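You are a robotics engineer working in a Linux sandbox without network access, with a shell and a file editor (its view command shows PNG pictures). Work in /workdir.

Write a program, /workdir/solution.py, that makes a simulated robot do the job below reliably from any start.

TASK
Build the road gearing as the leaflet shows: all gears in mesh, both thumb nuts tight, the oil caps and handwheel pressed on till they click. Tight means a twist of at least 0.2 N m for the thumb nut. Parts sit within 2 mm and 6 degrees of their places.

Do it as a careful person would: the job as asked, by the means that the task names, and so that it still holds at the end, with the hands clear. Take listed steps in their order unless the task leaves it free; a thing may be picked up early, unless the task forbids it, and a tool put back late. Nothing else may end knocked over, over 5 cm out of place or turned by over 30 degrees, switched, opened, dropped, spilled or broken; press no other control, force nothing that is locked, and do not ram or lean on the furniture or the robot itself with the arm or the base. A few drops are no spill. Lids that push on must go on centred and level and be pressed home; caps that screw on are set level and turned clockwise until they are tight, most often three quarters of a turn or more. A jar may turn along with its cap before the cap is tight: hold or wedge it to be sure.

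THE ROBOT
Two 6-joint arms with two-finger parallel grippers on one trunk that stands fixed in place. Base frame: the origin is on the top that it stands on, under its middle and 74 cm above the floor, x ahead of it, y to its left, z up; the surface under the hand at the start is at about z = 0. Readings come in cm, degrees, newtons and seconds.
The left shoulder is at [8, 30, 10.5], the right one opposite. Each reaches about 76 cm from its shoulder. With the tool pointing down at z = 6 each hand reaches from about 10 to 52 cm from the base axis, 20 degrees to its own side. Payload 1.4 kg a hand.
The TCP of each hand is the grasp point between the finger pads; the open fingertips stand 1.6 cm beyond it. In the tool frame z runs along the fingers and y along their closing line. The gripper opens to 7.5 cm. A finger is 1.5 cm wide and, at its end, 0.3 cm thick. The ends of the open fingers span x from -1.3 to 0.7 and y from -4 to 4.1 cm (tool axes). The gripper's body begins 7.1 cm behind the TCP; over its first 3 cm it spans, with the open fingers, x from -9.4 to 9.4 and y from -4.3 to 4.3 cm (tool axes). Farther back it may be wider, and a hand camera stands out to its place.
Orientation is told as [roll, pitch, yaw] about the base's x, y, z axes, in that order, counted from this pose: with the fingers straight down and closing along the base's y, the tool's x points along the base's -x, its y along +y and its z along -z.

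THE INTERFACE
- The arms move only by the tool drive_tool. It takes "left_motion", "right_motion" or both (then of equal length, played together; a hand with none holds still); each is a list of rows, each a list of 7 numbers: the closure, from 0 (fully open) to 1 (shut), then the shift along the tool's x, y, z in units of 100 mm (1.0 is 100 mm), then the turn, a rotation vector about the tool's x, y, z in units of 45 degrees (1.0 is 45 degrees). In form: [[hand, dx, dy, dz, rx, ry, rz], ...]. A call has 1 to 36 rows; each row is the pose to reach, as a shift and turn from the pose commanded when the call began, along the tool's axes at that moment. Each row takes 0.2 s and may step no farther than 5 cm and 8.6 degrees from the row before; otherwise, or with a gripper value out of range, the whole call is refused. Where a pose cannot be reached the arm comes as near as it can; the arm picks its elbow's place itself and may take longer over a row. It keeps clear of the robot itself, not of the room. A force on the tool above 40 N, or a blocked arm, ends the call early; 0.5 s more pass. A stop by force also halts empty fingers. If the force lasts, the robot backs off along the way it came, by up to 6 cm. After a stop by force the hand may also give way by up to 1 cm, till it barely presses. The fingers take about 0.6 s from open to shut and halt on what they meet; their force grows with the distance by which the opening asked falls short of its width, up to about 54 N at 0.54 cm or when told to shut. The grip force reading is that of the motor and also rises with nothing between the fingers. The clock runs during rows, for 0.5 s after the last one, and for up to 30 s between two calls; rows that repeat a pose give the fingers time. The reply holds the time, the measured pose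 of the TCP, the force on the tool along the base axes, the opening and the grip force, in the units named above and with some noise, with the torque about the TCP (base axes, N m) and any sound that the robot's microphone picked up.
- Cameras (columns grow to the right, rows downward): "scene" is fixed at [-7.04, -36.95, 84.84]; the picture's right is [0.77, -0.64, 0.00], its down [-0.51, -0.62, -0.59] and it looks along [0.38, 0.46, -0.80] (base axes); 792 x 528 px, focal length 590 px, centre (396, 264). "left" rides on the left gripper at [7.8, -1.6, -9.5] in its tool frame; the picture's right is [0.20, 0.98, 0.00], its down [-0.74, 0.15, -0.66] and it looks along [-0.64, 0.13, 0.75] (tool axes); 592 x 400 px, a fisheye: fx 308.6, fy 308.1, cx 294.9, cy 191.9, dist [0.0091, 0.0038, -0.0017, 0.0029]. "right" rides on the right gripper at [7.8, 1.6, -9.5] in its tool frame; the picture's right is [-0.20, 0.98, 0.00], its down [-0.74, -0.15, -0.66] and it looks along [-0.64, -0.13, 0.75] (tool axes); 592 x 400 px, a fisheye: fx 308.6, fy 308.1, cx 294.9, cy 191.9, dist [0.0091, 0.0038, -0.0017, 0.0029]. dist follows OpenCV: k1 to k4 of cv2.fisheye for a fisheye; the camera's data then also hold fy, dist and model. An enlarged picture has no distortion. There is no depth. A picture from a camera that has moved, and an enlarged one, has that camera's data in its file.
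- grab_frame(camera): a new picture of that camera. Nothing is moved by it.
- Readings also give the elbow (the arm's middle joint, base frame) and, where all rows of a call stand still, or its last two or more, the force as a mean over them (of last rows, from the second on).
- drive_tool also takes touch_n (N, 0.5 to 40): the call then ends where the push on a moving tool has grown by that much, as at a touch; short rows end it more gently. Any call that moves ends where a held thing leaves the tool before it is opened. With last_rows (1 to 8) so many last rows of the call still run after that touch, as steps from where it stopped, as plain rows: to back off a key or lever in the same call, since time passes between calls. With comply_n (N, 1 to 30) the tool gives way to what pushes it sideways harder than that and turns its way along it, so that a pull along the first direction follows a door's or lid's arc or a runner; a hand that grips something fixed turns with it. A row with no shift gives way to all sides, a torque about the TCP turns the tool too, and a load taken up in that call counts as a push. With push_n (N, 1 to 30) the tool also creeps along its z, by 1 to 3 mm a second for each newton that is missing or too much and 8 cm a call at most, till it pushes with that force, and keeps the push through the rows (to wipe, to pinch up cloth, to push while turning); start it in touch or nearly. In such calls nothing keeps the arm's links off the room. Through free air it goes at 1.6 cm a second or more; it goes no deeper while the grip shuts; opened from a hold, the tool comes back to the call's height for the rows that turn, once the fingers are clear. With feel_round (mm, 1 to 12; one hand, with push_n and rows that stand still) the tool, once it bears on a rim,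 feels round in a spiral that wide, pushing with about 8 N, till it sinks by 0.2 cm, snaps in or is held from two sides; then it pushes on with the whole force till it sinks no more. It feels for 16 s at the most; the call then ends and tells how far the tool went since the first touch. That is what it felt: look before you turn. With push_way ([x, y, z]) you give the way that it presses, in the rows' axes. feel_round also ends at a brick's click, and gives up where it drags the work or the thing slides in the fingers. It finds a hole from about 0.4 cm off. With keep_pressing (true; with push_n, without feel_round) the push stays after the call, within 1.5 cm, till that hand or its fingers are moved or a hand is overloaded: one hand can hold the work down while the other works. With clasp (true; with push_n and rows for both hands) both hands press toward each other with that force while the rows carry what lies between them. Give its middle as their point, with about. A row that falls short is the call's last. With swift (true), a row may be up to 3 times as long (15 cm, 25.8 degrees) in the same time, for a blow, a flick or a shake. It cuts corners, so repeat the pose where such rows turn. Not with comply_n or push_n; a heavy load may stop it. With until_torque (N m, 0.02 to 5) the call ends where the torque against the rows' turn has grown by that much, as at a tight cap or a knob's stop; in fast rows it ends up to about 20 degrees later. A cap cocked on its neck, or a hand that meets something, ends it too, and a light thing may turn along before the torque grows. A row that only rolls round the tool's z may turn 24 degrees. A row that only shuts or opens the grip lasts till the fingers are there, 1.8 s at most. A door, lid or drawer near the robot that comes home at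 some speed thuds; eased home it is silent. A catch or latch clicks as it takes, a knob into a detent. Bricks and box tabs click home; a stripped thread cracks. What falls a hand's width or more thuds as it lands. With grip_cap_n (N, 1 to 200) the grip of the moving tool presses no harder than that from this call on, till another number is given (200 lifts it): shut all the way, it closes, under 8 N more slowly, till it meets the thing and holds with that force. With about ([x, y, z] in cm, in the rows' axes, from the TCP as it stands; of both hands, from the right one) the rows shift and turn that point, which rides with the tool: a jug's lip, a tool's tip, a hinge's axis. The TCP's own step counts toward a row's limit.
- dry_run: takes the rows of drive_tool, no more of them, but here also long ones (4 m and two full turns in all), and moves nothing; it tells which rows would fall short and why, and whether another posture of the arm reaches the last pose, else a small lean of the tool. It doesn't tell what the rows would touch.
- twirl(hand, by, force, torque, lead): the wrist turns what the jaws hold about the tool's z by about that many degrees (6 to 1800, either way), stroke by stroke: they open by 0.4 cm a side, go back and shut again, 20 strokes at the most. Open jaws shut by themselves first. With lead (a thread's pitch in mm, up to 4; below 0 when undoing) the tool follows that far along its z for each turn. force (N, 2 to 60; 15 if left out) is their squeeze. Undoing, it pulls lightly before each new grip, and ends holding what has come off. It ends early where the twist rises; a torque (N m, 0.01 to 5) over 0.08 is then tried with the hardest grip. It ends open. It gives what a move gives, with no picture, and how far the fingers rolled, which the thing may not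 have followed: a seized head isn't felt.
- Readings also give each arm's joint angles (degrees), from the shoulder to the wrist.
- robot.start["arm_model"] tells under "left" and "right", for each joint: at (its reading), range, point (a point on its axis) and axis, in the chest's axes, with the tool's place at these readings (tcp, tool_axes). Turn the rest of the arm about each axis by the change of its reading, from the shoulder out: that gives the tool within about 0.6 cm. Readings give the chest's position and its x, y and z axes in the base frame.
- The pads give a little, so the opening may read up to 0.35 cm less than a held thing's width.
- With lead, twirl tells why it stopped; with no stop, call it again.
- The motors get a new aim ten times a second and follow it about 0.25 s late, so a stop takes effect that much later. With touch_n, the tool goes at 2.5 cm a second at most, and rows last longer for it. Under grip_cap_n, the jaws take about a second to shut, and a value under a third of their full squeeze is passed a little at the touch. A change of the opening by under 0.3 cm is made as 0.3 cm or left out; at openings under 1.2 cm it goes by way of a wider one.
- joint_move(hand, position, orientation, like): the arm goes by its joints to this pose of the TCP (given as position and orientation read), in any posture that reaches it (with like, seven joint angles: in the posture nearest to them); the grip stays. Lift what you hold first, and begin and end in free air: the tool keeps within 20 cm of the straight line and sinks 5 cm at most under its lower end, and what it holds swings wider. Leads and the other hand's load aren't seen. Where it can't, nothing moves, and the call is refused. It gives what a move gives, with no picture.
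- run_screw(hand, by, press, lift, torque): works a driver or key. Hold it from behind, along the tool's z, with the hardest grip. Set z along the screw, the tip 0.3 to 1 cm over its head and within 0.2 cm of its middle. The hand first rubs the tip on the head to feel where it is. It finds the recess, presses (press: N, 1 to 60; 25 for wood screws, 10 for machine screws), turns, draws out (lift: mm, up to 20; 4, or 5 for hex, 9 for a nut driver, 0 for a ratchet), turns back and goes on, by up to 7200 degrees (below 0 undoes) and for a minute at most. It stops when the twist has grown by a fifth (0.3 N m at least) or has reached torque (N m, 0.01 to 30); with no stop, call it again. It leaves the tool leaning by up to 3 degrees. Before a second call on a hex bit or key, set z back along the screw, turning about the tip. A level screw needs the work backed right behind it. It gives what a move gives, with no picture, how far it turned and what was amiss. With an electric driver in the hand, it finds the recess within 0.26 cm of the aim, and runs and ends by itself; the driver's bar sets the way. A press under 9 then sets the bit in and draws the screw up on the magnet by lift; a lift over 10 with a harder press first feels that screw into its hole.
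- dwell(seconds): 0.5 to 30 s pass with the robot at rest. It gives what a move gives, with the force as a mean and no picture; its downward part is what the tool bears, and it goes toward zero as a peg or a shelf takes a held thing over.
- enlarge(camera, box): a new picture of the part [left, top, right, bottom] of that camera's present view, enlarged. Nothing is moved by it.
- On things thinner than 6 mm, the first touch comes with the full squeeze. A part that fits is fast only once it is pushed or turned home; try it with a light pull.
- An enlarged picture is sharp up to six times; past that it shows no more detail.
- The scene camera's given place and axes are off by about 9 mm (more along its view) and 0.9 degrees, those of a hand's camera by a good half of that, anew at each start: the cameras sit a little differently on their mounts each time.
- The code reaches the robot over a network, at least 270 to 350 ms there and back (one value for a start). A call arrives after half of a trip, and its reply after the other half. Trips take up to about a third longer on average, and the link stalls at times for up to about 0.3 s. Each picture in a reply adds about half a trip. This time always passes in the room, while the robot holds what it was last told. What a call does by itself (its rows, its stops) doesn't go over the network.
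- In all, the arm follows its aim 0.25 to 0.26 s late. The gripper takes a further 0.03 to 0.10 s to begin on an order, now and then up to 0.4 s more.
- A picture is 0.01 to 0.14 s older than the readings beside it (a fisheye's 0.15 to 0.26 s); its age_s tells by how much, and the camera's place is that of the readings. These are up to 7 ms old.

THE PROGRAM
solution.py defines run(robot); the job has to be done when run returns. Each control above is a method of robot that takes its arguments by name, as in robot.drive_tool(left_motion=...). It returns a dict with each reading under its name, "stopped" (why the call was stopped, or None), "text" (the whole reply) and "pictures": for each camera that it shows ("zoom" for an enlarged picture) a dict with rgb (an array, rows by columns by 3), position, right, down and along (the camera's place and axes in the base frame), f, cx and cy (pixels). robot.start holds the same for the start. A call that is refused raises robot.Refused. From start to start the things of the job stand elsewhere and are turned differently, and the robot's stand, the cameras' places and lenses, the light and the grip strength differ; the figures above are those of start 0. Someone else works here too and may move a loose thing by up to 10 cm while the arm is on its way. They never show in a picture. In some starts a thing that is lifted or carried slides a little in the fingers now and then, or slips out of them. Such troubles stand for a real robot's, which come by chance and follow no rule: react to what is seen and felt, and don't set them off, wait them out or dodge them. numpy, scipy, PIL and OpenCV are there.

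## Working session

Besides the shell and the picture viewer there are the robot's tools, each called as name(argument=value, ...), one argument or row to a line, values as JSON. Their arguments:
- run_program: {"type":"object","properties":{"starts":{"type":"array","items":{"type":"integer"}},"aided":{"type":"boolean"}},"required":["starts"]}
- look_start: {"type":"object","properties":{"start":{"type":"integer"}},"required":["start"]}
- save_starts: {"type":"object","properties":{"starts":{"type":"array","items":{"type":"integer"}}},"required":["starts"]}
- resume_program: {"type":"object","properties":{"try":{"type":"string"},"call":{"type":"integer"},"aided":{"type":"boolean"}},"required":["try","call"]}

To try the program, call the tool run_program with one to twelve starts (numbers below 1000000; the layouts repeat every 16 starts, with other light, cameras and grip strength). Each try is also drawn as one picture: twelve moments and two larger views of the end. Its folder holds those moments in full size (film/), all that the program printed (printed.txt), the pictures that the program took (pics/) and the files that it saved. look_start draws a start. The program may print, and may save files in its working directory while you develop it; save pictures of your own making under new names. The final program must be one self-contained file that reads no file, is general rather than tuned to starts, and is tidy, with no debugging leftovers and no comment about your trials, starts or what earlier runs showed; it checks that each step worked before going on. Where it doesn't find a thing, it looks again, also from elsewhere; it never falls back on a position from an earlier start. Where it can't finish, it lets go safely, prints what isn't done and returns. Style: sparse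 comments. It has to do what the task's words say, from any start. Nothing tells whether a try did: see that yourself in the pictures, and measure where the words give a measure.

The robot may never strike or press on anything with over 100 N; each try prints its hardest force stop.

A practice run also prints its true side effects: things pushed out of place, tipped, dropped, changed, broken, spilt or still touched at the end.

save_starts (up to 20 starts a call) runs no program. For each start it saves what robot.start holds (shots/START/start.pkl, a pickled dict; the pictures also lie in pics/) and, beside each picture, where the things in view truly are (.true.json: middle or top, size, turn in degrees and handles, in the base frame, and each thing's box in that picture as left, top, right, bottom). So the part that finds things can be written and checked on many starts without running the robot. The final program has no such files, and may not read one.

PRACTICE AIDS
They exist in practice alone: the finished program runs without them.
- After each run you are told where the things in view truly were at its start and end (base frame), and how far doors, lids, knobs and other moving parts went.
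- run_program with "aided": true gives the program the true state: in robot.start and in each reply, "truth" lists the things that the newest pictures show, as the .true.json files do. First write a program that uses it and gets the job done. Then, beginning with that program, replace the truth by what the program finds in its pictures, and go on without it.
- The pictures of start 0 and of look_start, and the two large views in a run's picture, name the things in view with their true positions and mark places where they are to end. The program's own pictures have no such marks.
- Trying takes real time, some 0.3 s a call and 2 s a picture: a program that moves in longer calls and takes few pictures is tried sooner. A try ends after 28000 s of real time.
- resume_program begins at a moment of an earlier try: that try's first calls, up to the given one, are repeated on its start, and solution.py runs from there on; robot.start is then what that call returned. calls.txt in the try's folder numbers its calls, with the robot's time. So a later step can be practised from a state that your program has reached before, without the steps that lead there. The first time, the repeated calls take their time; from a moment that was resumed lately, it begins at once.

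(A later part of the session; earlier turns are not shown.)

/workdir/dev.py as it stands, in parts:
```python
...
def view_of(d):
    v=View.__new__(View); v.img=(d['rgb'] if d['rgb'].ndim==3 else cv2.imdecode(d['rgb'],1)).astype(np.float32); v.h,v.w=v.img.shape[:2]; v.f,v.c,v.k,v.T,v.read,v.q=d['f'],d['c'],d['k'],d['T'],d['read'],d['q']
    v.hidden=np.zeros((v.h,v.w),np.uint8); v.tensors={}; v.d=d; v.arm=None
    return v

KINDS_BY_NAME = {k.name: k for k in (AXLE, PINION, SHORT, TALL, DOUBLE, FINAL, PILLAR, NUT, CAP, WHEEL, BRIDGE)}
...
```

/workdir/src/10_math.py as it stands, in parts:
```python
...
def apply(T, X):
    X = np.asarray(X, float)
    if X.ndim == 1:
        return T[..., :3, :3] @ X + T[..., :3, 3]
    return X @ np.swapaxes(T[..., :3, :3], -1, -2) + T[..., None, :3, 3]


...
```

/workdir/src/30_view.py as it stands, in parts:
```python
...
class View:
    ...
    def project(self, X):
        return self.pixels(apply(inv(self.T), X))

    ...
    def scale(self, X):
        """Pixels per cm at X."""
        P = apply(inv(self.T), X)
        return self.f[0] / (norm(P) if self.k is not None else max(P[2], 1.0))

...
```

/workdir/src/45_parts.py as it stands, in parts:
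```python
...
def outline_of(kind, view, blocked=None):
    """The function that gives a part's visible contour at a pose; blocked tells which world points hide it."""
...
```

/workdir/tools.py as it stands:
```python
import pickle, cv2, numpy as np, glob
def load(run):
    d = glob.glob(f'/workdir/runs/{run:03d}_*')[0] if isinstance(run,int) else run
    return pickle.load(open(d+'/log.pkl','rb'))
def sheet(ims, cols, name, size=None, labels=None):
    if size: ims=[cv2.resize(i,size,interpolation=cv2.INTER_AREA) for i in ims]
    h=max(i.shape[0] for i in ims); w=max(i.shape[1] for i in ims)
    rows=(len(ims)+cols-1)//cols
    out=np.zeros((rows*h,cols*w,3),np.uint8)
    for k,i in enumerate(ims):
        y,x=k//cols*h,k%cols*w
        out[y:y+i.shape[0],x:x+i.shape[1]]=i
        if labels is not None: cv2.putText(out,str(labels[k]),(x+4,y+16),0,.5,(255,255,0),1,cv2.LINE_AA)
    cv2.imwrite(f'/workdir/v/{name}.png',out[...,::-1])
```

```bash
cd /workdir && cat dev.py && ./show 017_start2 "184 185 186 187 189 191 193 194 196 198 204 206 208 209 211 228" 4 400
```

```text
import glob as _g, pickle, time
for _f in sorted(_g.glob('/workdir/src/[0-9]*.py')): exec(compile(open(_f).read(),_f,'exec'))
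from tools import *
np.set_printoptions(precision=2, suppress=True, linewidth=170)
def read_pose(r,h):
    a=np.radians(r[h+'_orientation']); return pose(spin(EZ,a[2])@spin(EY,a[1])@spin(EX,a[0])@DOWN,r[h+'_position'])
def overlay(v, items, z=1):
    im=np.ascontiguousarray(np.clip(v.img,0,255).astype(np.uint8))
    if z!=1: im=cv2.resize(im,None,fx=z,fy=z,interpolation=cv2.INTER_CUBIC)
    for k,X in enumerate(items):
        col=[(0,255,255),(255,0,255),(0,255,0),(255,255,0)][k%4]
        for u in v.project(X):
            if abs(u).max()<5000: cv2.circle(im,tuple(int(x) for x in ((u+.5)*z-.5)*8),7,col,-1,cv2.LINE_AA,3)
    return im
def view_of(d):
    v=View.__new__(View); v.img=(d['rgb'] if d['rgb'].ndim==3 else cv2.imdecode(d['rgb'],1)).astype(np.float32); v.h,v.w=v.img.shape[:2]; v.f,v.c,v.k,v.T,v.read,v.q=d['f'],d['c'],d['k'],d['T'],d['read'],d['q']
    v.hidden=np.zeros((v.h,v.w),np.uint8); v.tensors={}; v.d=d; v.arm=None
    return v

KINDS_BY_NAME = {k.name: k for k in (AXLE, PINION, SHORT, TALL, DOUBLE, FINAL, PILLAR, NUT, CAP, WHEEL, BRIDGE)}
def log(*a): print(*[np.round(x, 2).tolist() if isinstance(x, (np.ndarray, float, np.floating)) else x for x in a])
def note(*a): pass
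def show(run, ids, name='a', cols=4, size=440):
    L=load(run); ims=[]
    for i in ids:
        d=L[i]; v=view_of(d); items=[]
        if d.get('fit') is not None: items=[apply(d['fit'],outline_of(KINDS_BY_NAME[d['kind']],v)(d['fit']).X)]
        im=overlay(v,items); ims.append(cv2.resize(im,(size,int(size*v.h/v.w)),interpolation=cv2.INTER_AREA))
    sheet(ims,cols,name,None,[f"{i} {L[i]['tag']} {L[i].get('score') or 0:.2f}" for i in ids])
```

View /workdir/v/a.png

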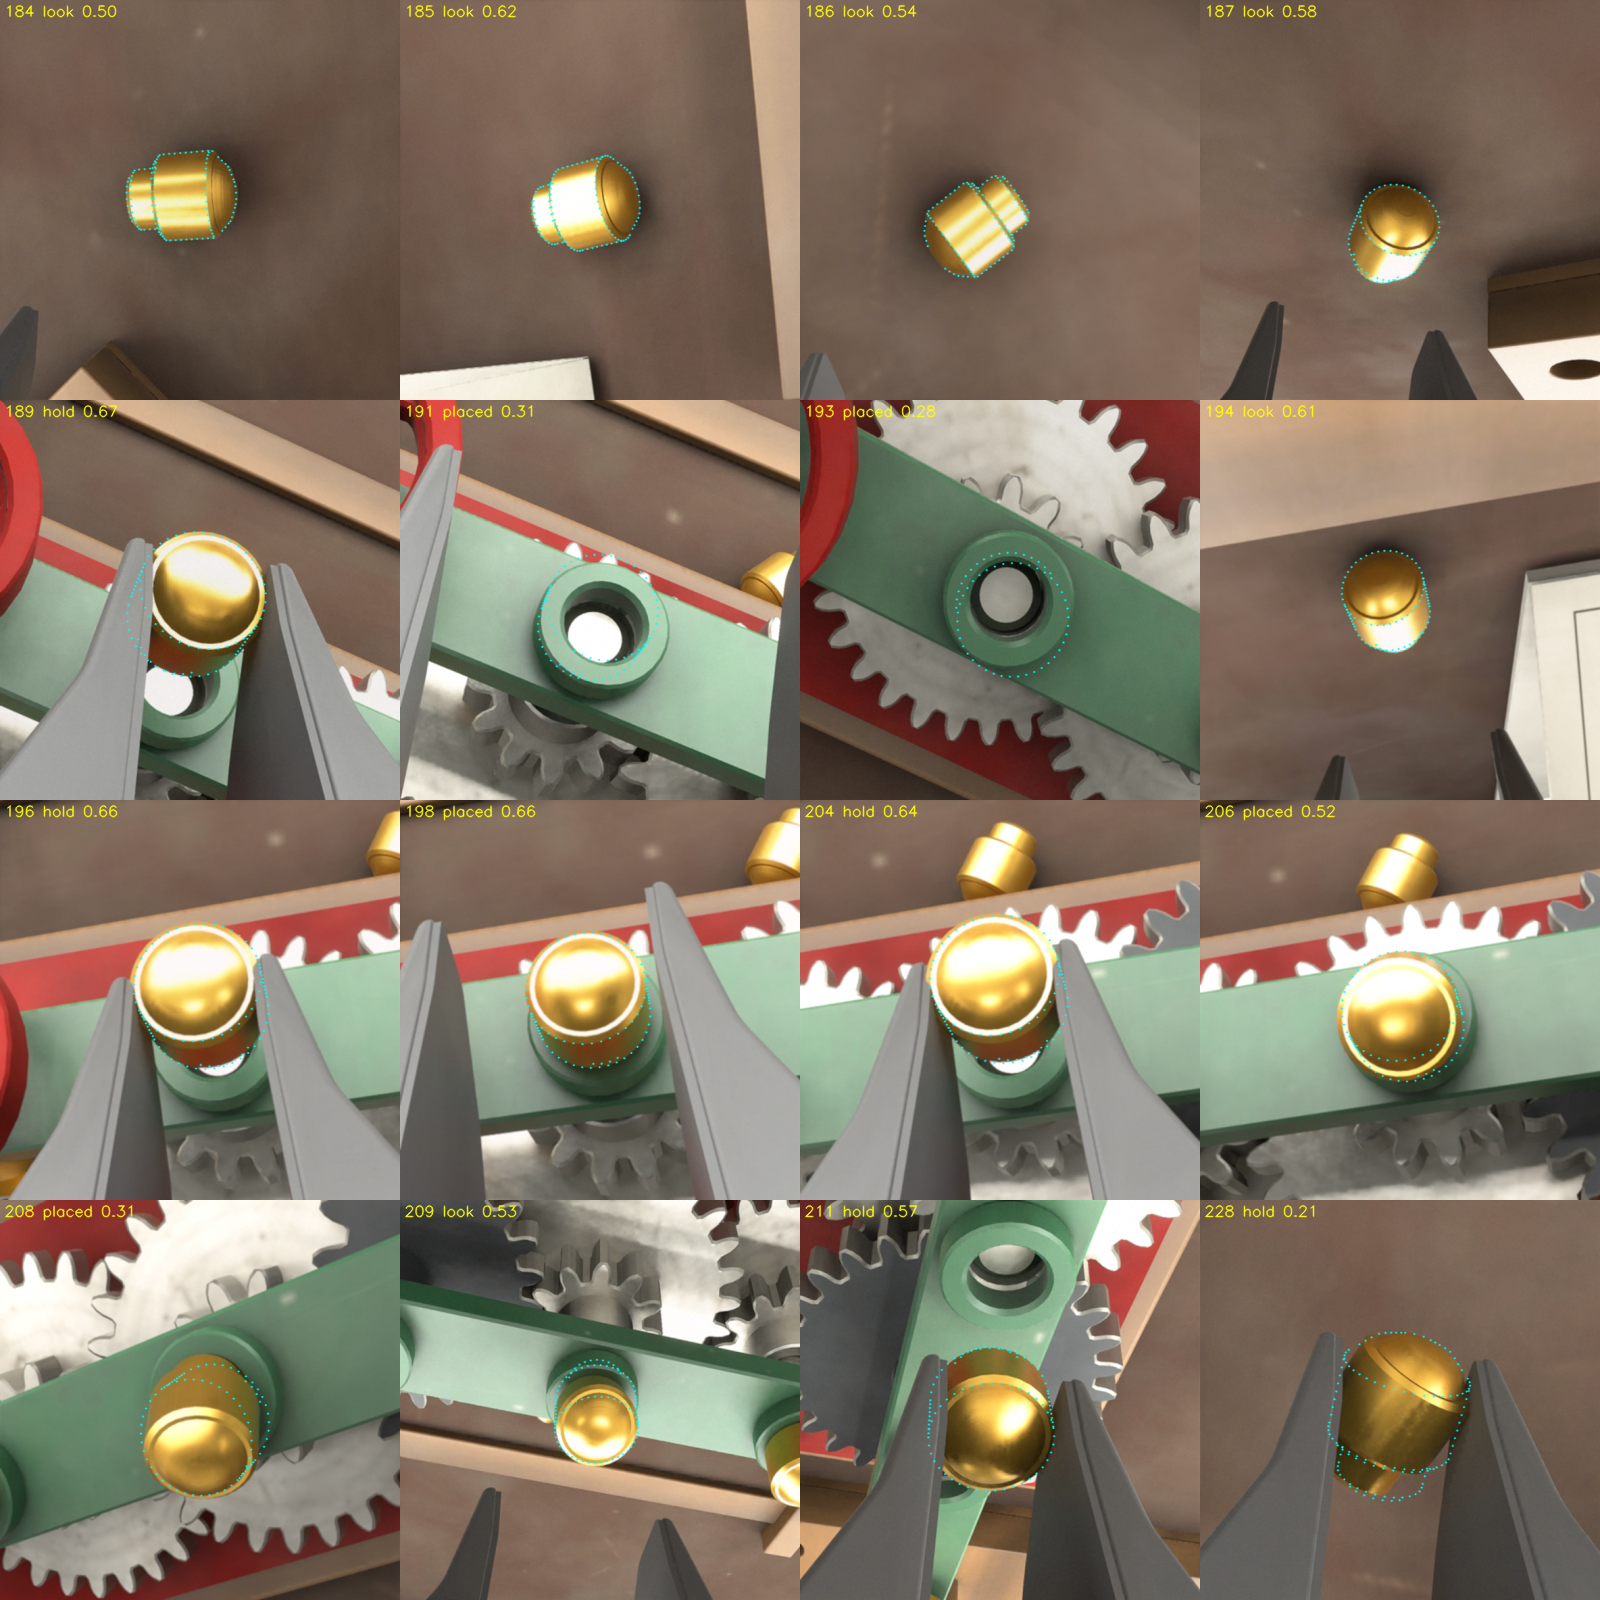

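```bash
cd /workdir && cat src/30_view.py src/45_parts.py
```

```text
# ---------------------------------------------------------------- pictures

class View:
    """A picture with its lens model; T is the camera's pose in the world."""

    def __init__(self, pic, arm=None):
        self.img, self.arm = np.asarray(pic['rgb'], np.float32), arm
        self.h, self.w = self.img.shape[:2]
        u, _, vt = np.linalg.svd(np.array([pic['right'], pic['down'], pic['along']], float).T)
        self.read = self.T = pose(u @ vt, pic['position'])
        self.f = np.array([pic['f'], pic.get('fy', pic['f'])], float)
        self.k = np.array(pic['dist'], float) if pic.get('model') == 'fisheye' else None
        self.c = np.array([pic['cx'], pic['cy']], float) - 0.5
        self.hidden = np.zeros((self.h, self.w), np.uint8)
        self.tensors = {}

    def pixels(self, P):
        if self.k is None:
            return self.c + self.f * P[..., :2] / np.maximum(P[..., 2:], 0.3)
        r = np.maximum(norm(P[..., :2]), 1e-9)
        a = np.arctan2(r, P[..., 2])
        s, k = np.minimum(a * a, 1.7), self.k
        d = a * (1 + s * (k[0] + s * (k[1] + s * (k[2] + s * k[3]))))
        return self.c + self.f * P[..., :2] * (d / r)[..., None]

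    def project(self, X):
        return self.pixels(apply(inv(self.T), X))

    def rays(self, uv):
        q = (np.asarray(uv, float) - self.c) / self.f
        if self.k is None:
            return unit(np.concatenate([q, np.ones_like(q[..., :1])], -1)) @ self.T[:3, :3].T
        d = np.maximum(norm(q), 1e-9)
        a, k = d, self.k
        for _ in range(5):
            s = a * a
            a = d / (1 + s * (k[0] + s * (k[1] + s * (k[2] + s * k[3]))))
        return np.concatenate([q * (np.sin(a) / d)[..., None], np.cos(a)[..., None]], -1) @ self.T[:3, :3].T

    def on_plane(self, uv, z):
        d = self.rays(uv)
        return self.T[:3, 3] + d * ((z - self.T[2, 3]) / np.minimum(d[..., 2:], -1e-3))

    def scale(self, X):
        """Pixels per cm at X."""
        P = apply(inv(self.T), X)
        return self.f[0] / (norm(P) if self.k is not None else max(P[2], 1.0))

    def sample(self, uv, img=None):
        img = self.img if img is None else img
        flat = np.asarray(uv, np.float32).reshape(-1, 2)
        padded = np.concatenate([flat, np.zeros((-len(flat) % 512 + 512, 2), np.float32)]).reshape(-1, 512, 2)
        out = cv2.remap(img, padded, None, cv2.INTER_LINEAR, borderMode=cv2.BORDER_REPLICATE)
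        return out.reshape((-1,) + img.shape[2:])[:len(flat)].reshape(np.shape(uv)[:-1] + img.shape[2:])

    def inside(self, uv, margin=2):
        return np.all((uv > margin) & (uv < np.array([self.w, self.h]) - 1 - margin), -1)

    def shows(self, uv, margin=2):
        return self.inside(uv, margin) & (self.sample(uv, self.hidden) == 0)

    def paint(self, mask, X, grow=0, value=1):
        """Marks the convex hull of the world points X."""
        P = apply(inv(self.T), X)
        P = P[P[:, 2] > 0.5]
        if len(P) > 2:
            hull = cv2.convexHull(np.clip(self.pixels(P), -4000, 4000).round().astype(np.int32))
            cv2.fillConvexPoly(mask, hull, value)
            if grow >= 1:
                cv2.polylines(mask, [hull], True, value, int(2 * grow))

    def cover(self, solid, grow=0):
        """The mask of the pixels that a solid covers."""
        mask = np.zeros((self.h, self.w), np.uint8)
        for X in solid.corners():
            self.paint(mask, X, grow)
        return mask

    def tensor(self, sigma):
        """Colour edge strength and direction as a doubled-angle vector."""
        sigma = 0.7 * 1.4 ** round(np.log(max(sigma, 0.7) / 0.7) / np.log(1.4))
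        if sigma not in self.tensors:
            img = cv2.GaussianBlur(np.sqrt(self.img + 8), (0, 0), sigma)
            gx, gy = (cv2.Sobel(img, cv2.CV_32F, *d, scale=sigma / 8) for d in ((1, 0), (0, 1)))
            t = np.stack([(gx * gx - gy * gy).sum(2), 2 * (gx * gy).sum(2)], 2)
            m = np.sqrt(norm(t))[..., None] + 1e-6
            self.tensors[sigma] = t / (m * (m + EDGE_LEVEL)) * (self.hidden == 0)[..., None]
        return self.tensors[sigma]


EDGE_LEVEL = 0.25


@dataclass
class Contour:
    """Points on a body's edges, their tangents, and (if known) the colour mix that falls across each."""
    X: np.ndarray
    D: np.ndarray
    mix: np.ndarray = None
    check: object = None


def image_normals(view, M, c):
    uv = view.pixels(apply(M, c.X))
    t = unit(view.pixels(apply(M, c.X + 0.01 * c.D)) - uv)
    return uv, np.stack([-t[:, 1], t[:, 0]], 1)


def trace(view, uv, n, reach, mix=None):
    """Offset along n and strength of the best edge near each point."""
    step = 0.5 if reach < 10 else 1.0
    s = np.arange(-np.ceil(reach) - 3, np.ceil(reach) + 3.01, step)
    line, t = uv[:, None] + s[None, :, None] * n[:, None], n[:, None, ::-1] * [1, -1]
    colours = sum(view.sample(line + k * t) for k in (-1.2, 0, 1.2)) / 3
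    slope = gaussian_filter1d(colours, max(0.9, reach / 8) / step, axis=1, order=1) / step
    g = norm(slope) if mix is None else -(slope * mix[:, None]).sum(2)
    peak = np.zeros_like(g, bool)
    peak[:, 1:-1] = (g[:, 1:-1] >= g[:, :-2]) & (g[:, 1:-1] >= g[:, 2:]) & (np.abs(s[1:-1]) <= reach)
    merit = np.where(peak, np.maximum(g, 0) ** (0.6 if mix is None else 1) * np.exp(-0.7 * (s / reach) ** 2), 0)
    i, k = np.clip(merit.argmax(1), 1, len(s) - 2), np.arange(len(g))
    a, b, c = g[k, i - 1], g[k, i], g[k, i + 1]
    sub = np.clip(0.5 * (a - c) / np.minimum(a - 2 * b + c, -1e-9), -1, 1)
    return s[i] + sub * step, np.where(merit[k, i] > 0, b, 0)


@dataclass
class Fit:
    T: np.ndarray
    cov: np.ndarray
    support: float
    count: int
    score: float = 0.0


def refine(view, T, frame, cov, contour, reaches, prior=None, noise=1.0):
    """Moves the body at world pose T till its edges meet the picture's; cov is of a twist in frame."""
    C, F = inv(view.T) @ frame, inv(frame) @ (T if prior is None else prior)
    d, info = untwist(inv(frame) @ T @ inv(F)), np.linalg.inv(cov)
    H, support, count = info, 0.0, 0
    for reach in reaches:
        M = C @ twist(d) @ F
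        c = contour(view.T @ M)
        uv, n = image_normals(view, M, c)
        seen = view.shows(uv, reach / 2 + 2)
        if seen.sum() < 6:
            return Fit(T, cov, 0.0, 0)
        X, uv, n = c.X[seen], uv[seen], n[seen]
        offset, strength = trace(view, uv, n, reach, None if c.mix is None else c.mix[seen])
        found = uv + offset[:, None] * n
        weight = np.clip((strength - 1.0) / (strength + 3.0), 0, 1) * view.shows(found)
        if c.check:
            weight = weight * c.check(view, found, n, seen)
        width = max(0.22 * reach, 0.4)
        for _ in range(4):
            steps = d + np.vstack([np.zeros(6), 1e-4 * np.eye(6)])
            e = ((view.pixels(apply(C @ twist(steps) @ F, X)) - found) * n).sum(-1)
            J, e = (e[1:] - e[0]).T / 1e-4, e[0]
            w = weight / (1 + (e / width) ** 2) ** 1.5 / max(noise, width) ** 2
            H = J.T @ (J * w[:, None]) + info
            d = d - np.linalg.solve(H, J.T @ (w * e) + info @ d)
        good = (weight > 0.2) & (np.abs(e) < max(0.45 * reach, 0.8))
        support, count = good.mean(), good.sum()
    return Fit(frame @ twist(d) @ F, np.linalg.inv(H), support, count)


def edge_scores(view, poses, c, sigma):
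    """How well the contour lies on edges, for each of the similar world poses."""
    M = inv(view.T) @ poses
    _, n = image_normals(view, M[len(M) // 2], c)
    uv = view.pixels(apply(M, c.X))
    doubled = np.stack([n[:, 0] ** 2 - n[:, 1] ** 2, 2 * n[:, 0] * n[:, 1]], 1)
    value = (view.sample(uv, view.tensor(sigma)) * doubled).sum(-1)
    seen = view.shows(uv)
    return (value * seen).sum(1) / (seen.sum(1) + 0.15 * len(n) + 1)


def scatter(n):
    """Evenly spread points in the cube from -1 to 1 of seven dimensions, the middle one at the centre."""
    k = np.arange(n)[:, None] - n // 2
    return (0.5 + k * [0.8191725, 0.6710436, 0.4142136, 0.7320508, 0.2360680, 0.5497005, 0.6457513]) % 1 * 2 - 1


def search(view, T, frame, c, span, count=500, roll=0.0, keep=4):
    """The pose where the contour fits best, within twists of up to span in frame and a roll about its own z."""
    F, size = inv(frame) @ T, view.scale(frame[:3, 3])
    lever = np.sqrt((norm(apply(F, c.X)) ** 2).mean())
    gain = size * np.array([1, 1, 1, lever, lever, lever, norm(c.X[:, :2]).mean()])
    seeds, span = np.zeros((1, 7)), np.append(span, roll)
    for _ in range(4):
        widths = np.sort(2 * span * gain)[::-1]
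        step = max((widths[:n].prod() / (count / len(seeds))) ** (1 / n) for n in (1, 2, 3, 4))
        d = (seeds[:, None] + scatter(count // len(seeds)) * span).reshape(-1, 7)
        poses = frame @ twist(d[:, :6]) @ F @ pose(spin(EZ, d[:, 6]))
        scores = edge_scores(view, poses, c, max(0.45 * step, 1.0))
        best, span, seeds = poses[scores.argmax()], np.minimum(span, 1.1 * step / gain), []
        if step < max(2.5, 0.05 * size):
            break
        for _ in range(keep):
            seeds.append(d[scores.argmax()])
            scores = np.where((np.abs(d - seeds[-1]) <= span + 1e-9).all(1), -9, scores)
        seeds = np.array(seeds)
    return best


# ---------------------------------------------------------------- shapes of the parts

MODULE = 0.25
TOOTH = np.array([[-0.31, 0.215], [0.0, 0.185], [0.13, 0.14], [0.25, 0.075]])


def turned_edges(outline, eye, step, plain=()):
    """Creases and outlines, as seen from eye, of a section (radius, height) turned about z."""
    a, b = outline, np.roll(outline, -1, 0)
    normal = unit((b - a)[:, ::-1] * [1, -1])
    far, side, X, D = max(norm(eye[:2]), 1e-6), heading(eye), [np.zeros((0, 3))], [np.zeros((0, 3))]
    for k, (r, z) in enumerate(outline):
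        if r > 0 and r not in plain:
            t = around(int(np.clip(2 * np.pi * r / step, 10, 44)))
            both = normal[[k - 1, k]]
            facing = both[:, :1] * (far * np.cos(t - side) - r) + both[:, 1:] * (eye[2] - z) > 0
            sharp, convex = both[0] @ both[1] < 0.8, both[0, 0] * both[1, 1] > both[0, 1] * both[1, 0]
            t = t[facing.all(0) & sharp | (facing[0] != facing[1]) & convex]
            X.append(r * ring(t) + z * EZ)
            D.append(ring(t + np.pi / 2))
        length = norm(b[k] - a[k])
        if normal[k, 0] > 0.2 and length > 0.2 and r not in plain:
            c = (r - normal[k, 1] / normal[k, 0] * (eye[2] - z)) / far
            n = int(length / step) + 1
            along = a[k] + (np.arange(n)[:, None] + 0.5) / n * (b[k] - a[k])
            for t in side + np.arccos(c) * np.array([-1, 1]) if abs(c) < 1 else ():
                X.append(along[:, :1] * ring(t) + along[:, 1:] * EZ)
                D.append(np.tile(unit((b[k, 0] - r) * ring(t) + (b[k, 1] - z) * EZ), (n, 1)))
    return np.concatenate(X), np.concatenate(D)


def tooth_edges(teeth, z):
    pitch, rise = teeth * MODULE / 2, np.array([-0.14, 0.02, 0.16])
    width = [np.interp(rise + d, *TOOTH.T) for d in (0, 0.01)]
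    flank = np.stack([pitch + rise, width[0], z + 0 * rise], 1)
    along = unit(np.stack([0.01 + 0 * rise, width[1] - width[0], 0 * rise], 1))
    X = np.concatenate([flank, flank * [1, -1, 1], [[pitch + MODULE, 0, z]]])
    D = np.concatenate([along, along * [1, -1, 1], [EY]])
    turns = pose(spin(EZ, around(teeth)))
    return apply(turns, X).reshape(-1, 3), apply(turns, D).reshape(-1, 3)


def circle_edges(centre, r, n):
    return centre + r * ring(around(n)), ring(around(n) + np.pi / 2)


class Turned:
    """A part that is round about its z axis, with its foot at z = 0. Wheels are (teeth, low, high)."""

    def __init__(self, name, colours, outline, grips, wheels=(), two_ended=False):
        self.name, self.colours, self.outline, self.grips = name, colours.split(), np.array(outline, float), grips
        self.wheels, self.two_ended = wheels, two_ended
        self.height = self.outline[:, 1].max()
        self.middle = self.height / 2 * EZ
        drums = [(max(a[0], b[0]), a[1], b[1]) for a, b in zip(outline, outline[1:]) if b[1] > a[1] + 0.2]
        drums += [((n + 2) * MODULE / 2, low, high) for n, low, high in wheels]
        self.drums = [(r, low if low > 0.2 else 0, high if high < self.height - 0.2 else self.height) for r, low, high in drums]
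        self.solid = self.matt = Solid(drum(*d) for d in self.drums)
        self.radius = max(d[0] for d in self.drums)
        self.extent = np.hypot(self.radius, self.height / 2)
        self.skin = np.concatenate([np.zeros((1, 3))] + [r * ring(around(int(8 + 4 * r))) + z * EZ for r, low, high in self.drums
                                                         for z in np.linspace(low, high, int((high - low) / 1.2) + 2)])
        section = np.zeros((450, 220), np.uint8)
        whole = self.outline * 50 + [10, 10]
        cv2.fillPoly(section, [np.where(whole[:, :1] > 10, whole, whole * [0, 1]).round().astype(np.int32)], 1)
        self.section = cv2.erode(section, np.ones((5, 5), np.uint8)) > 0

    def width(self, z):
        return 2 * max(r for r, low, high in self.drums if low <= z <= high)

    def contains(self, X):
        r, z = norm(X[..., :2]), X[..., 2]
        inside = self.section[np.clip(z * 50 + 10.5, 0, 449).astype(int), np.clip(r * 50 + 10.5, 0, 219).astype(int)]
        for k, (n, low, high) in enumerate(self.wheels):
            rise = r - n * MODULE / 2
            half = np.interp(rise, *TOOTH.T, right=0) - 0.03 if k == 0 else 9.0 * (rise < MODULE)
            inside |= (z > low + 0.03) & (z < high - 0.03) & (rise > -0.4) & (r * np.abs(wrap(heading(X), 2 * np.pi / n)) < half)
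        return inside

    def edges(self, eye, step):
        parts = [turned_edges(self.outline, eye, step, [round(n * MODULE / 2 - 0.3, 2) for n, _, _ in self.wheels])]
        for n, low, high in self.wheels[:1]:
            near, back = (high - 0.03, low + 0.06) if eye[2] > low else (low + 0.03, high - 0.06)
            X, D = tooth_edges(n, back)
            parts += [tooth_edges(n, near), (X[::2], D[::2])]
        return map(np.concatenate, zip(*parts))


class Bridge:
    """The bearing bridge, with the world's x and y as it is mounted."""
    name, colours, height, wheels, two_ended, extent, radius = 'bearing bridge', ['green'], 1.48, (), False, 14.0, 1.2
    middle, half = np.array([0, -0.115, 0.4]), np.array([1.2, 13.815, 0.4])
    boss = np.array([[1.2, 0.8], [1.05, 0.8], [1.05, 1.48], [0.7, 1.48], [0.62, 1.4], [0.62, 0.8]])
    holes = [(STUD_Y[0], 0.44), (BUSH_Y[0], 0.62), (STUD_Y[1], 0.44)]
    solid = matt = Solid([slab(middle, half, 0.8)] + [drum(1.05, 0.8, 1.48, 0, y) for y in BUSH_Y[1:]])
    skin = np.concatenate([grid([-1.2, 1.2], np.linspace(-13.8, 13.6, 44), [0, 0.8]), grid([-0.8, 0.8], BUSH_Y[1:], [1.48])])

    def contains(self, X):
        off = np.hypot(X[..., 0], np.abs(X[..., 1:2] - BUSH_Y).min(-1))
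        return (self.solid.distance(X, 0.1) < -0.04) & (off > 0.66)

    def edges(self, eye, step):
        t, y = around(24) + np.pi / 24, np.linspace(-12.9, 12.7, int(np.clip(12 / step, 24, 70)))
        rim = np.concatenate([np.sign(ring(t)) * (self.half - 0.8) + 0.8 * ring(t) + self.middle[1] * EY, grid([-1.2, 1.2], y, [0])])
        along = np.concatenate([ring(t + np.pi / 2), np.tile(EY, (2 * len(y), 1))])
        parts = [(rim + z * EZ, along) for z in (0, 0.8)]
        parts += [circle_edges([0, y, 0.8 * (eye[2] > 0.4)], r, 16) for y, r in self.holes]
        for y in BUSH_Y[1:]:
            X, D = turned_edges(self.boss, eye - y * EY, step, [1.2])
            parts.append((X + y * EY, D))
        return map(np.concatenate, zip(*parts))


class Block:
    """The wooden block in which the axles and pillars come."""
    wheels, middle, half = (), np.array([0, 0, 1.0]), np.array([12.5, 6.0, 1.0])
    holes = np.concatenate([grid([-10.5], [-4.2, 0, 4.2], [2]), [[8, 3.5, 2]]])
    axles, pillars = grid([1.5], [-4.2, 0, 4.2], [0.4]), grid([-4.5], [-3.5, 3.5], [2])
    solid = Solid([slab(middle, half), drum(0.5, 2, 2.8, 9.5, -3.5)])
    marks = Solid([drum(0.7, 1.9, 2, x, y) for x, y, _ in holes] + solid.slabs[1:])

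    def contains(self, X):
        return self.solid.distance(X, 0.1) < -0.04

    def edges(self, eye, step):
        long, short = grid(np.linspace(-12, 12, 40), [-6, 6], [2]), grid([-12.5, 12.5], np.linspace(-5.6, 5.6, 20), [2])
        parts = [(long, np.tile(EX, (80, 1))), (short, np.tile(EY, (40, 1)))] + [circle_edges(c, 0.7, 18) for c in self.holes]
        return map(np.concatenate, zip(*parts))


def bored(outside, bore):
    top = outside[-1][1]
    return [(bore + 0.08, 0), *outside, (bore + 0.08, top), (bore, top - 0.08), (bore, 0.08)]


def tube(radius, height, bore):
    return bored([(radius - 0.05, 0), (radius, 0.05), (radius, height - 0.05), (radius - 0.05, height)], bore)


AXLE = Turned('stub axle', 'grey', [(0, 0), (0.44, 0), (0.6, 0.16), (0.6, 6.34), (0.44, 6.5), (0, 6.5)], [5.2, 4.2, 3.25], two_ended=True)
PINION = Turned('pinion shaft', 'yellow grey bright', [(0, 0), (0.44, 0), (0.6, 0.16), (0.6, 1.55), (1.2, 1.55), (1.2, 2.45), (0.9, 2.45), (0.9, 5.5),
                                 (0.6, 5.5), (0.6, 7.98), (0.43, 8.15), (0, 8.15)], [6.7, 4.4], [(12, 1.55, 2.45)])
SHORT = Turned('short spacer', 'yellow bright', tube(1, 1, 0.62), [0.85], two_ended=True)
TALL = Turned('tall spacer', 'yellow bright', tube(1, 2, 0.62), [1.2], two_ended=True)
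DOUBLE = Turned('double gear', 'grey', bored([(3.2, 0), (3.2, 0.9), (1.2, 0.9), (1.2, 2), (1, 2), (1, 3.1), (0.95, 3.15)], 0.62), [2.88],
                [(28, 0, 0.9), (12, 0.9, 2)])
FINAL = Turned('final drive gear', 'grey', bored([(3.2, 0), (3.2, 0.9), (1.1, 0.9), (1.1, 2.1), (1.05, 2.15)], 0.62), [1.8], [(28, 0, 0.9)])
PILLAR = Turned('pillar', 'grey', tube(0.8, 5.2, 0.44), [4.0, 2.6], two_ended=True)
NUT = Turned('thumb nut', 'yellow bright', bored([(0.72, 0), (0.72, 0.55), (1.36, 0.55), (1.36, 1.44)], 0.44), [1.2])
CAP = Turned('oil cap', 'yellow bright', [(0, 0), (0.48, 0), (0.6, 0.12), (0.6, 0.6), (0.77, 0.6), (0.85, 0.68), (0.85, 1.72), (0.76, 1.8),
                         (0.55, 2.02), (0.25, 2.14), (0, 2.17)], [1.25])
WHEEL = Turned('handwheel', 'red', [(0.62, 0), (1, 0), (1, 1), (2.4, 1), (2.4, 1.77), (2.33, 1.84), (1.96, 1.84), (1.89, 1.63),
                             (1, 1.63), (0.9, 1.84), (0, 1.84), (0, 1.5), (0.62, 1.5)], [1.5])
BRIDGE, BLOCK = Bridge(), Block()
PINION.matt = Solid([drum(1.5, 1.55, 2.45), drum(0.9, 2.45, 5.5), drum(0.45, 8.05, 8.15)])
KIT = {PINION: 1, AXLE: 3, SHORT: 1, TALL: 1, DOUBLE: 2, FINAL: 1, PILLAR: 2, BRIDGE: 1, NUT: 2, WHEEL: 1, CAP: 3}
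RIVAL = {SHORT: TALL, TALL: SHORT, DOUBLE: FINAL, FINAL: DOUBLE}


# ---------------------------------------------------------------- finding a part's pose

RAY_STEPS = np.concatenate([[0.06, 0.12], np.arange(0.2, 3, 0.14), np.arange(3, 11, 0.3)])


def outline_of(kind, view, blocked=None):
    """The function that gives a part's visible contour at a pose; blocked tells which world points hide it."""
    def contour(T):
        eye = apply(inv(T), view.T[:3, 3])
        X, D = kind.edges(eye, 9 / np.clip(view.scale(apply(T, kind.middle)), 30, 70))
        keep = view.inside(view.project(apply(T, X)), -0.25 * view.h) & (np.abs((unit(eye - X) * D).sum(1)) < 0.97)
        X, D = X[keep], D[keep]
        rays = X[:, None] + RAY_STEPS[:, None] * unit(eye - X)[:, None]
        keep = ~kind.contains(rays[:, :34]).any(1)
        if blocked and keep.any():
            keep[keep] = ~blocked(apply(T, rays[keep])).any(1)
        return Contour(X[keep], D[keep])
    return contour


def agreement(view, T, c):
    return float(edge_scores(view, T[None], c, 1.3)[0]) if len(c.X) > 5 else 0.0


def tooth_phase(view, T, kind, wheel, blocked):
    """The turn about the part's axis at which a tooth of that wheel points along its x, and how plainly it shows."""
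    n, _, high = wheel
    eye, turns = apply(inv(T), view.T[:3, 3]), np.linspace(-1, 1, 25)[:-1] * np.pi / n
    X, D = tooth_edges(n, high if eye[2] > high else wheel[1])
    rays = X[:, None] + RAY_STEPS[:, None] * unit(eye - X)[:, None]
    keep = ~kind.contains(rays[:, 2:34]).any(1) & ~blocked(apply(T, rays)).any(1)
    if keep.sum() < 10:
        return 0.0, 0.0
    sigma = 0.04 * view.scale(T[:3, 3])
    scores = edge_scores(view, T @ pose(spin(EZ, turns)), Contour(X[keep], D[keep]), sigma)
    return turns[scores.argmax()], scores.max() - np.median(scores)


def locate(view, kind, T, span, doubt, blocked, axes=np.eye(3), effort=700):
    """Fits a part near pose T. Span is how far to search and doubt the prior's spread, as twists about its middle."""
    frame, cov = pose(axes, apply(T, kind.middle)), np.diag(np.square(doubt))
    size, contour = view.scale(frame[:3, 3]), outline_of(kind, view, blocked)
    c = contour(T)
    if len(c.X) < 8:
        return Fit(T, cov, 0.0, 0)
    some = np.argsort(scatter(len(c.X))[:, 0])[:130]
    roll = np.pi / kind.wheels[0][0] if kind.wheels else 0.0
    found = search(view, T, frame, Contour(c.X[some], c.D[some]), span, effort * (3 if roll else 1), roll)
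    if roll:
        T = pose(aligning(found[:3, 2], T[:3, 2]) @ found[:3, :3], T[:3, 3])
        cov = cov + np.pad(np.outer(axes.T @ T[:3, 2], axes.T @ T[:3, 2]), (3, 0))
    fit = refine(view, found, frame, cov, contour, np.maximum(np.array([0.11, 0.07, 0.04]) * size, [3, 2, 1.5]), T)
    fit.score = agreement(view, fit.T, contour(fit.T))
    return fit
```

```bash
cd /workdir && cat tools.py && cat > exp/z1.py <<'E'
import sys
from dev import *
def crop(d, half=1.6, size=640, T=None, dots=True):
    v=view_of(d); kind=KINDS_BY_NAME[d['kind']]; T=d['fit'] if T is None else T
    c=apply(T,kind.middle); uv=v.project(c); r=half*v.scale(c); z=size/(2*r)
    M=np.array([[z,0,size/2-z*uv[0]],[0,z,size/2-z*uv[1]]])
    im=cv2.warpAffine(np.clip(v.img,0,255).astype(np.uint8),M,(size,size),flags=cv2.INTER_CUBIC)
    if dots:
        for u in v.project(apply(T,outline_of(kind,v)(T).X)): cv2.circle(im,tuple(int(x*8) for x in M@[*u,1]),10,(0,255,255),-1,cv2.LINE_AA,3)
    return im
if __name__=='__main__':
    L=load('/workdir/runs/'+sys.argv[1]); ids=[int(x) for x in sys.argv[2].split()]
    sheet([crop(L[i],float(sys.argv[3]) if len(sys.argv)>3 else 1.6,int(sys.argv[4]) if len(sys.argv)>4 else 520) for i in ids],3,'a',None,[str(i) for i in ids])
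E
./py exp/z1.py 017_start2 "184 186 194 189 196 232"
```

```text
import pickle, cv2, numpy as np, glob
def load(run):
    d = glob.glob(f'/workdir/runs/{run:03d}_*')[0] if isinstance(run,int) else run
    return pickle.load(open(d+'/log.pkl','rb'))
def sheet(ims, cols, name, size=None, labels=None):
    if size: ims=[cv2.resize(i,size,interpolation=cv2.INTER_AREA) for i in ims]
    h=max(i.shape[0] for i in ims); w=max(i.shape[1] for i in ims)
    rows=(len(ims)+cols-1)//cols
    out=np.zeros((rows*h,cols*w,3),np.uint8)
    for k,i in enumerate(ims):
        y,x=k//cols*h,k%cols*w
        out[y:y+i.shape[0],x:x+i.shape[1]]=i
        if labels is not None: cv2.putText(out,str(labels[k]),(x+4,y+16),0,.5,(255,255,0),1,cv2.LINE_AA)
    cv2.imwrite(f'/workdir/v/{name}.png',out[...,::-1])
```

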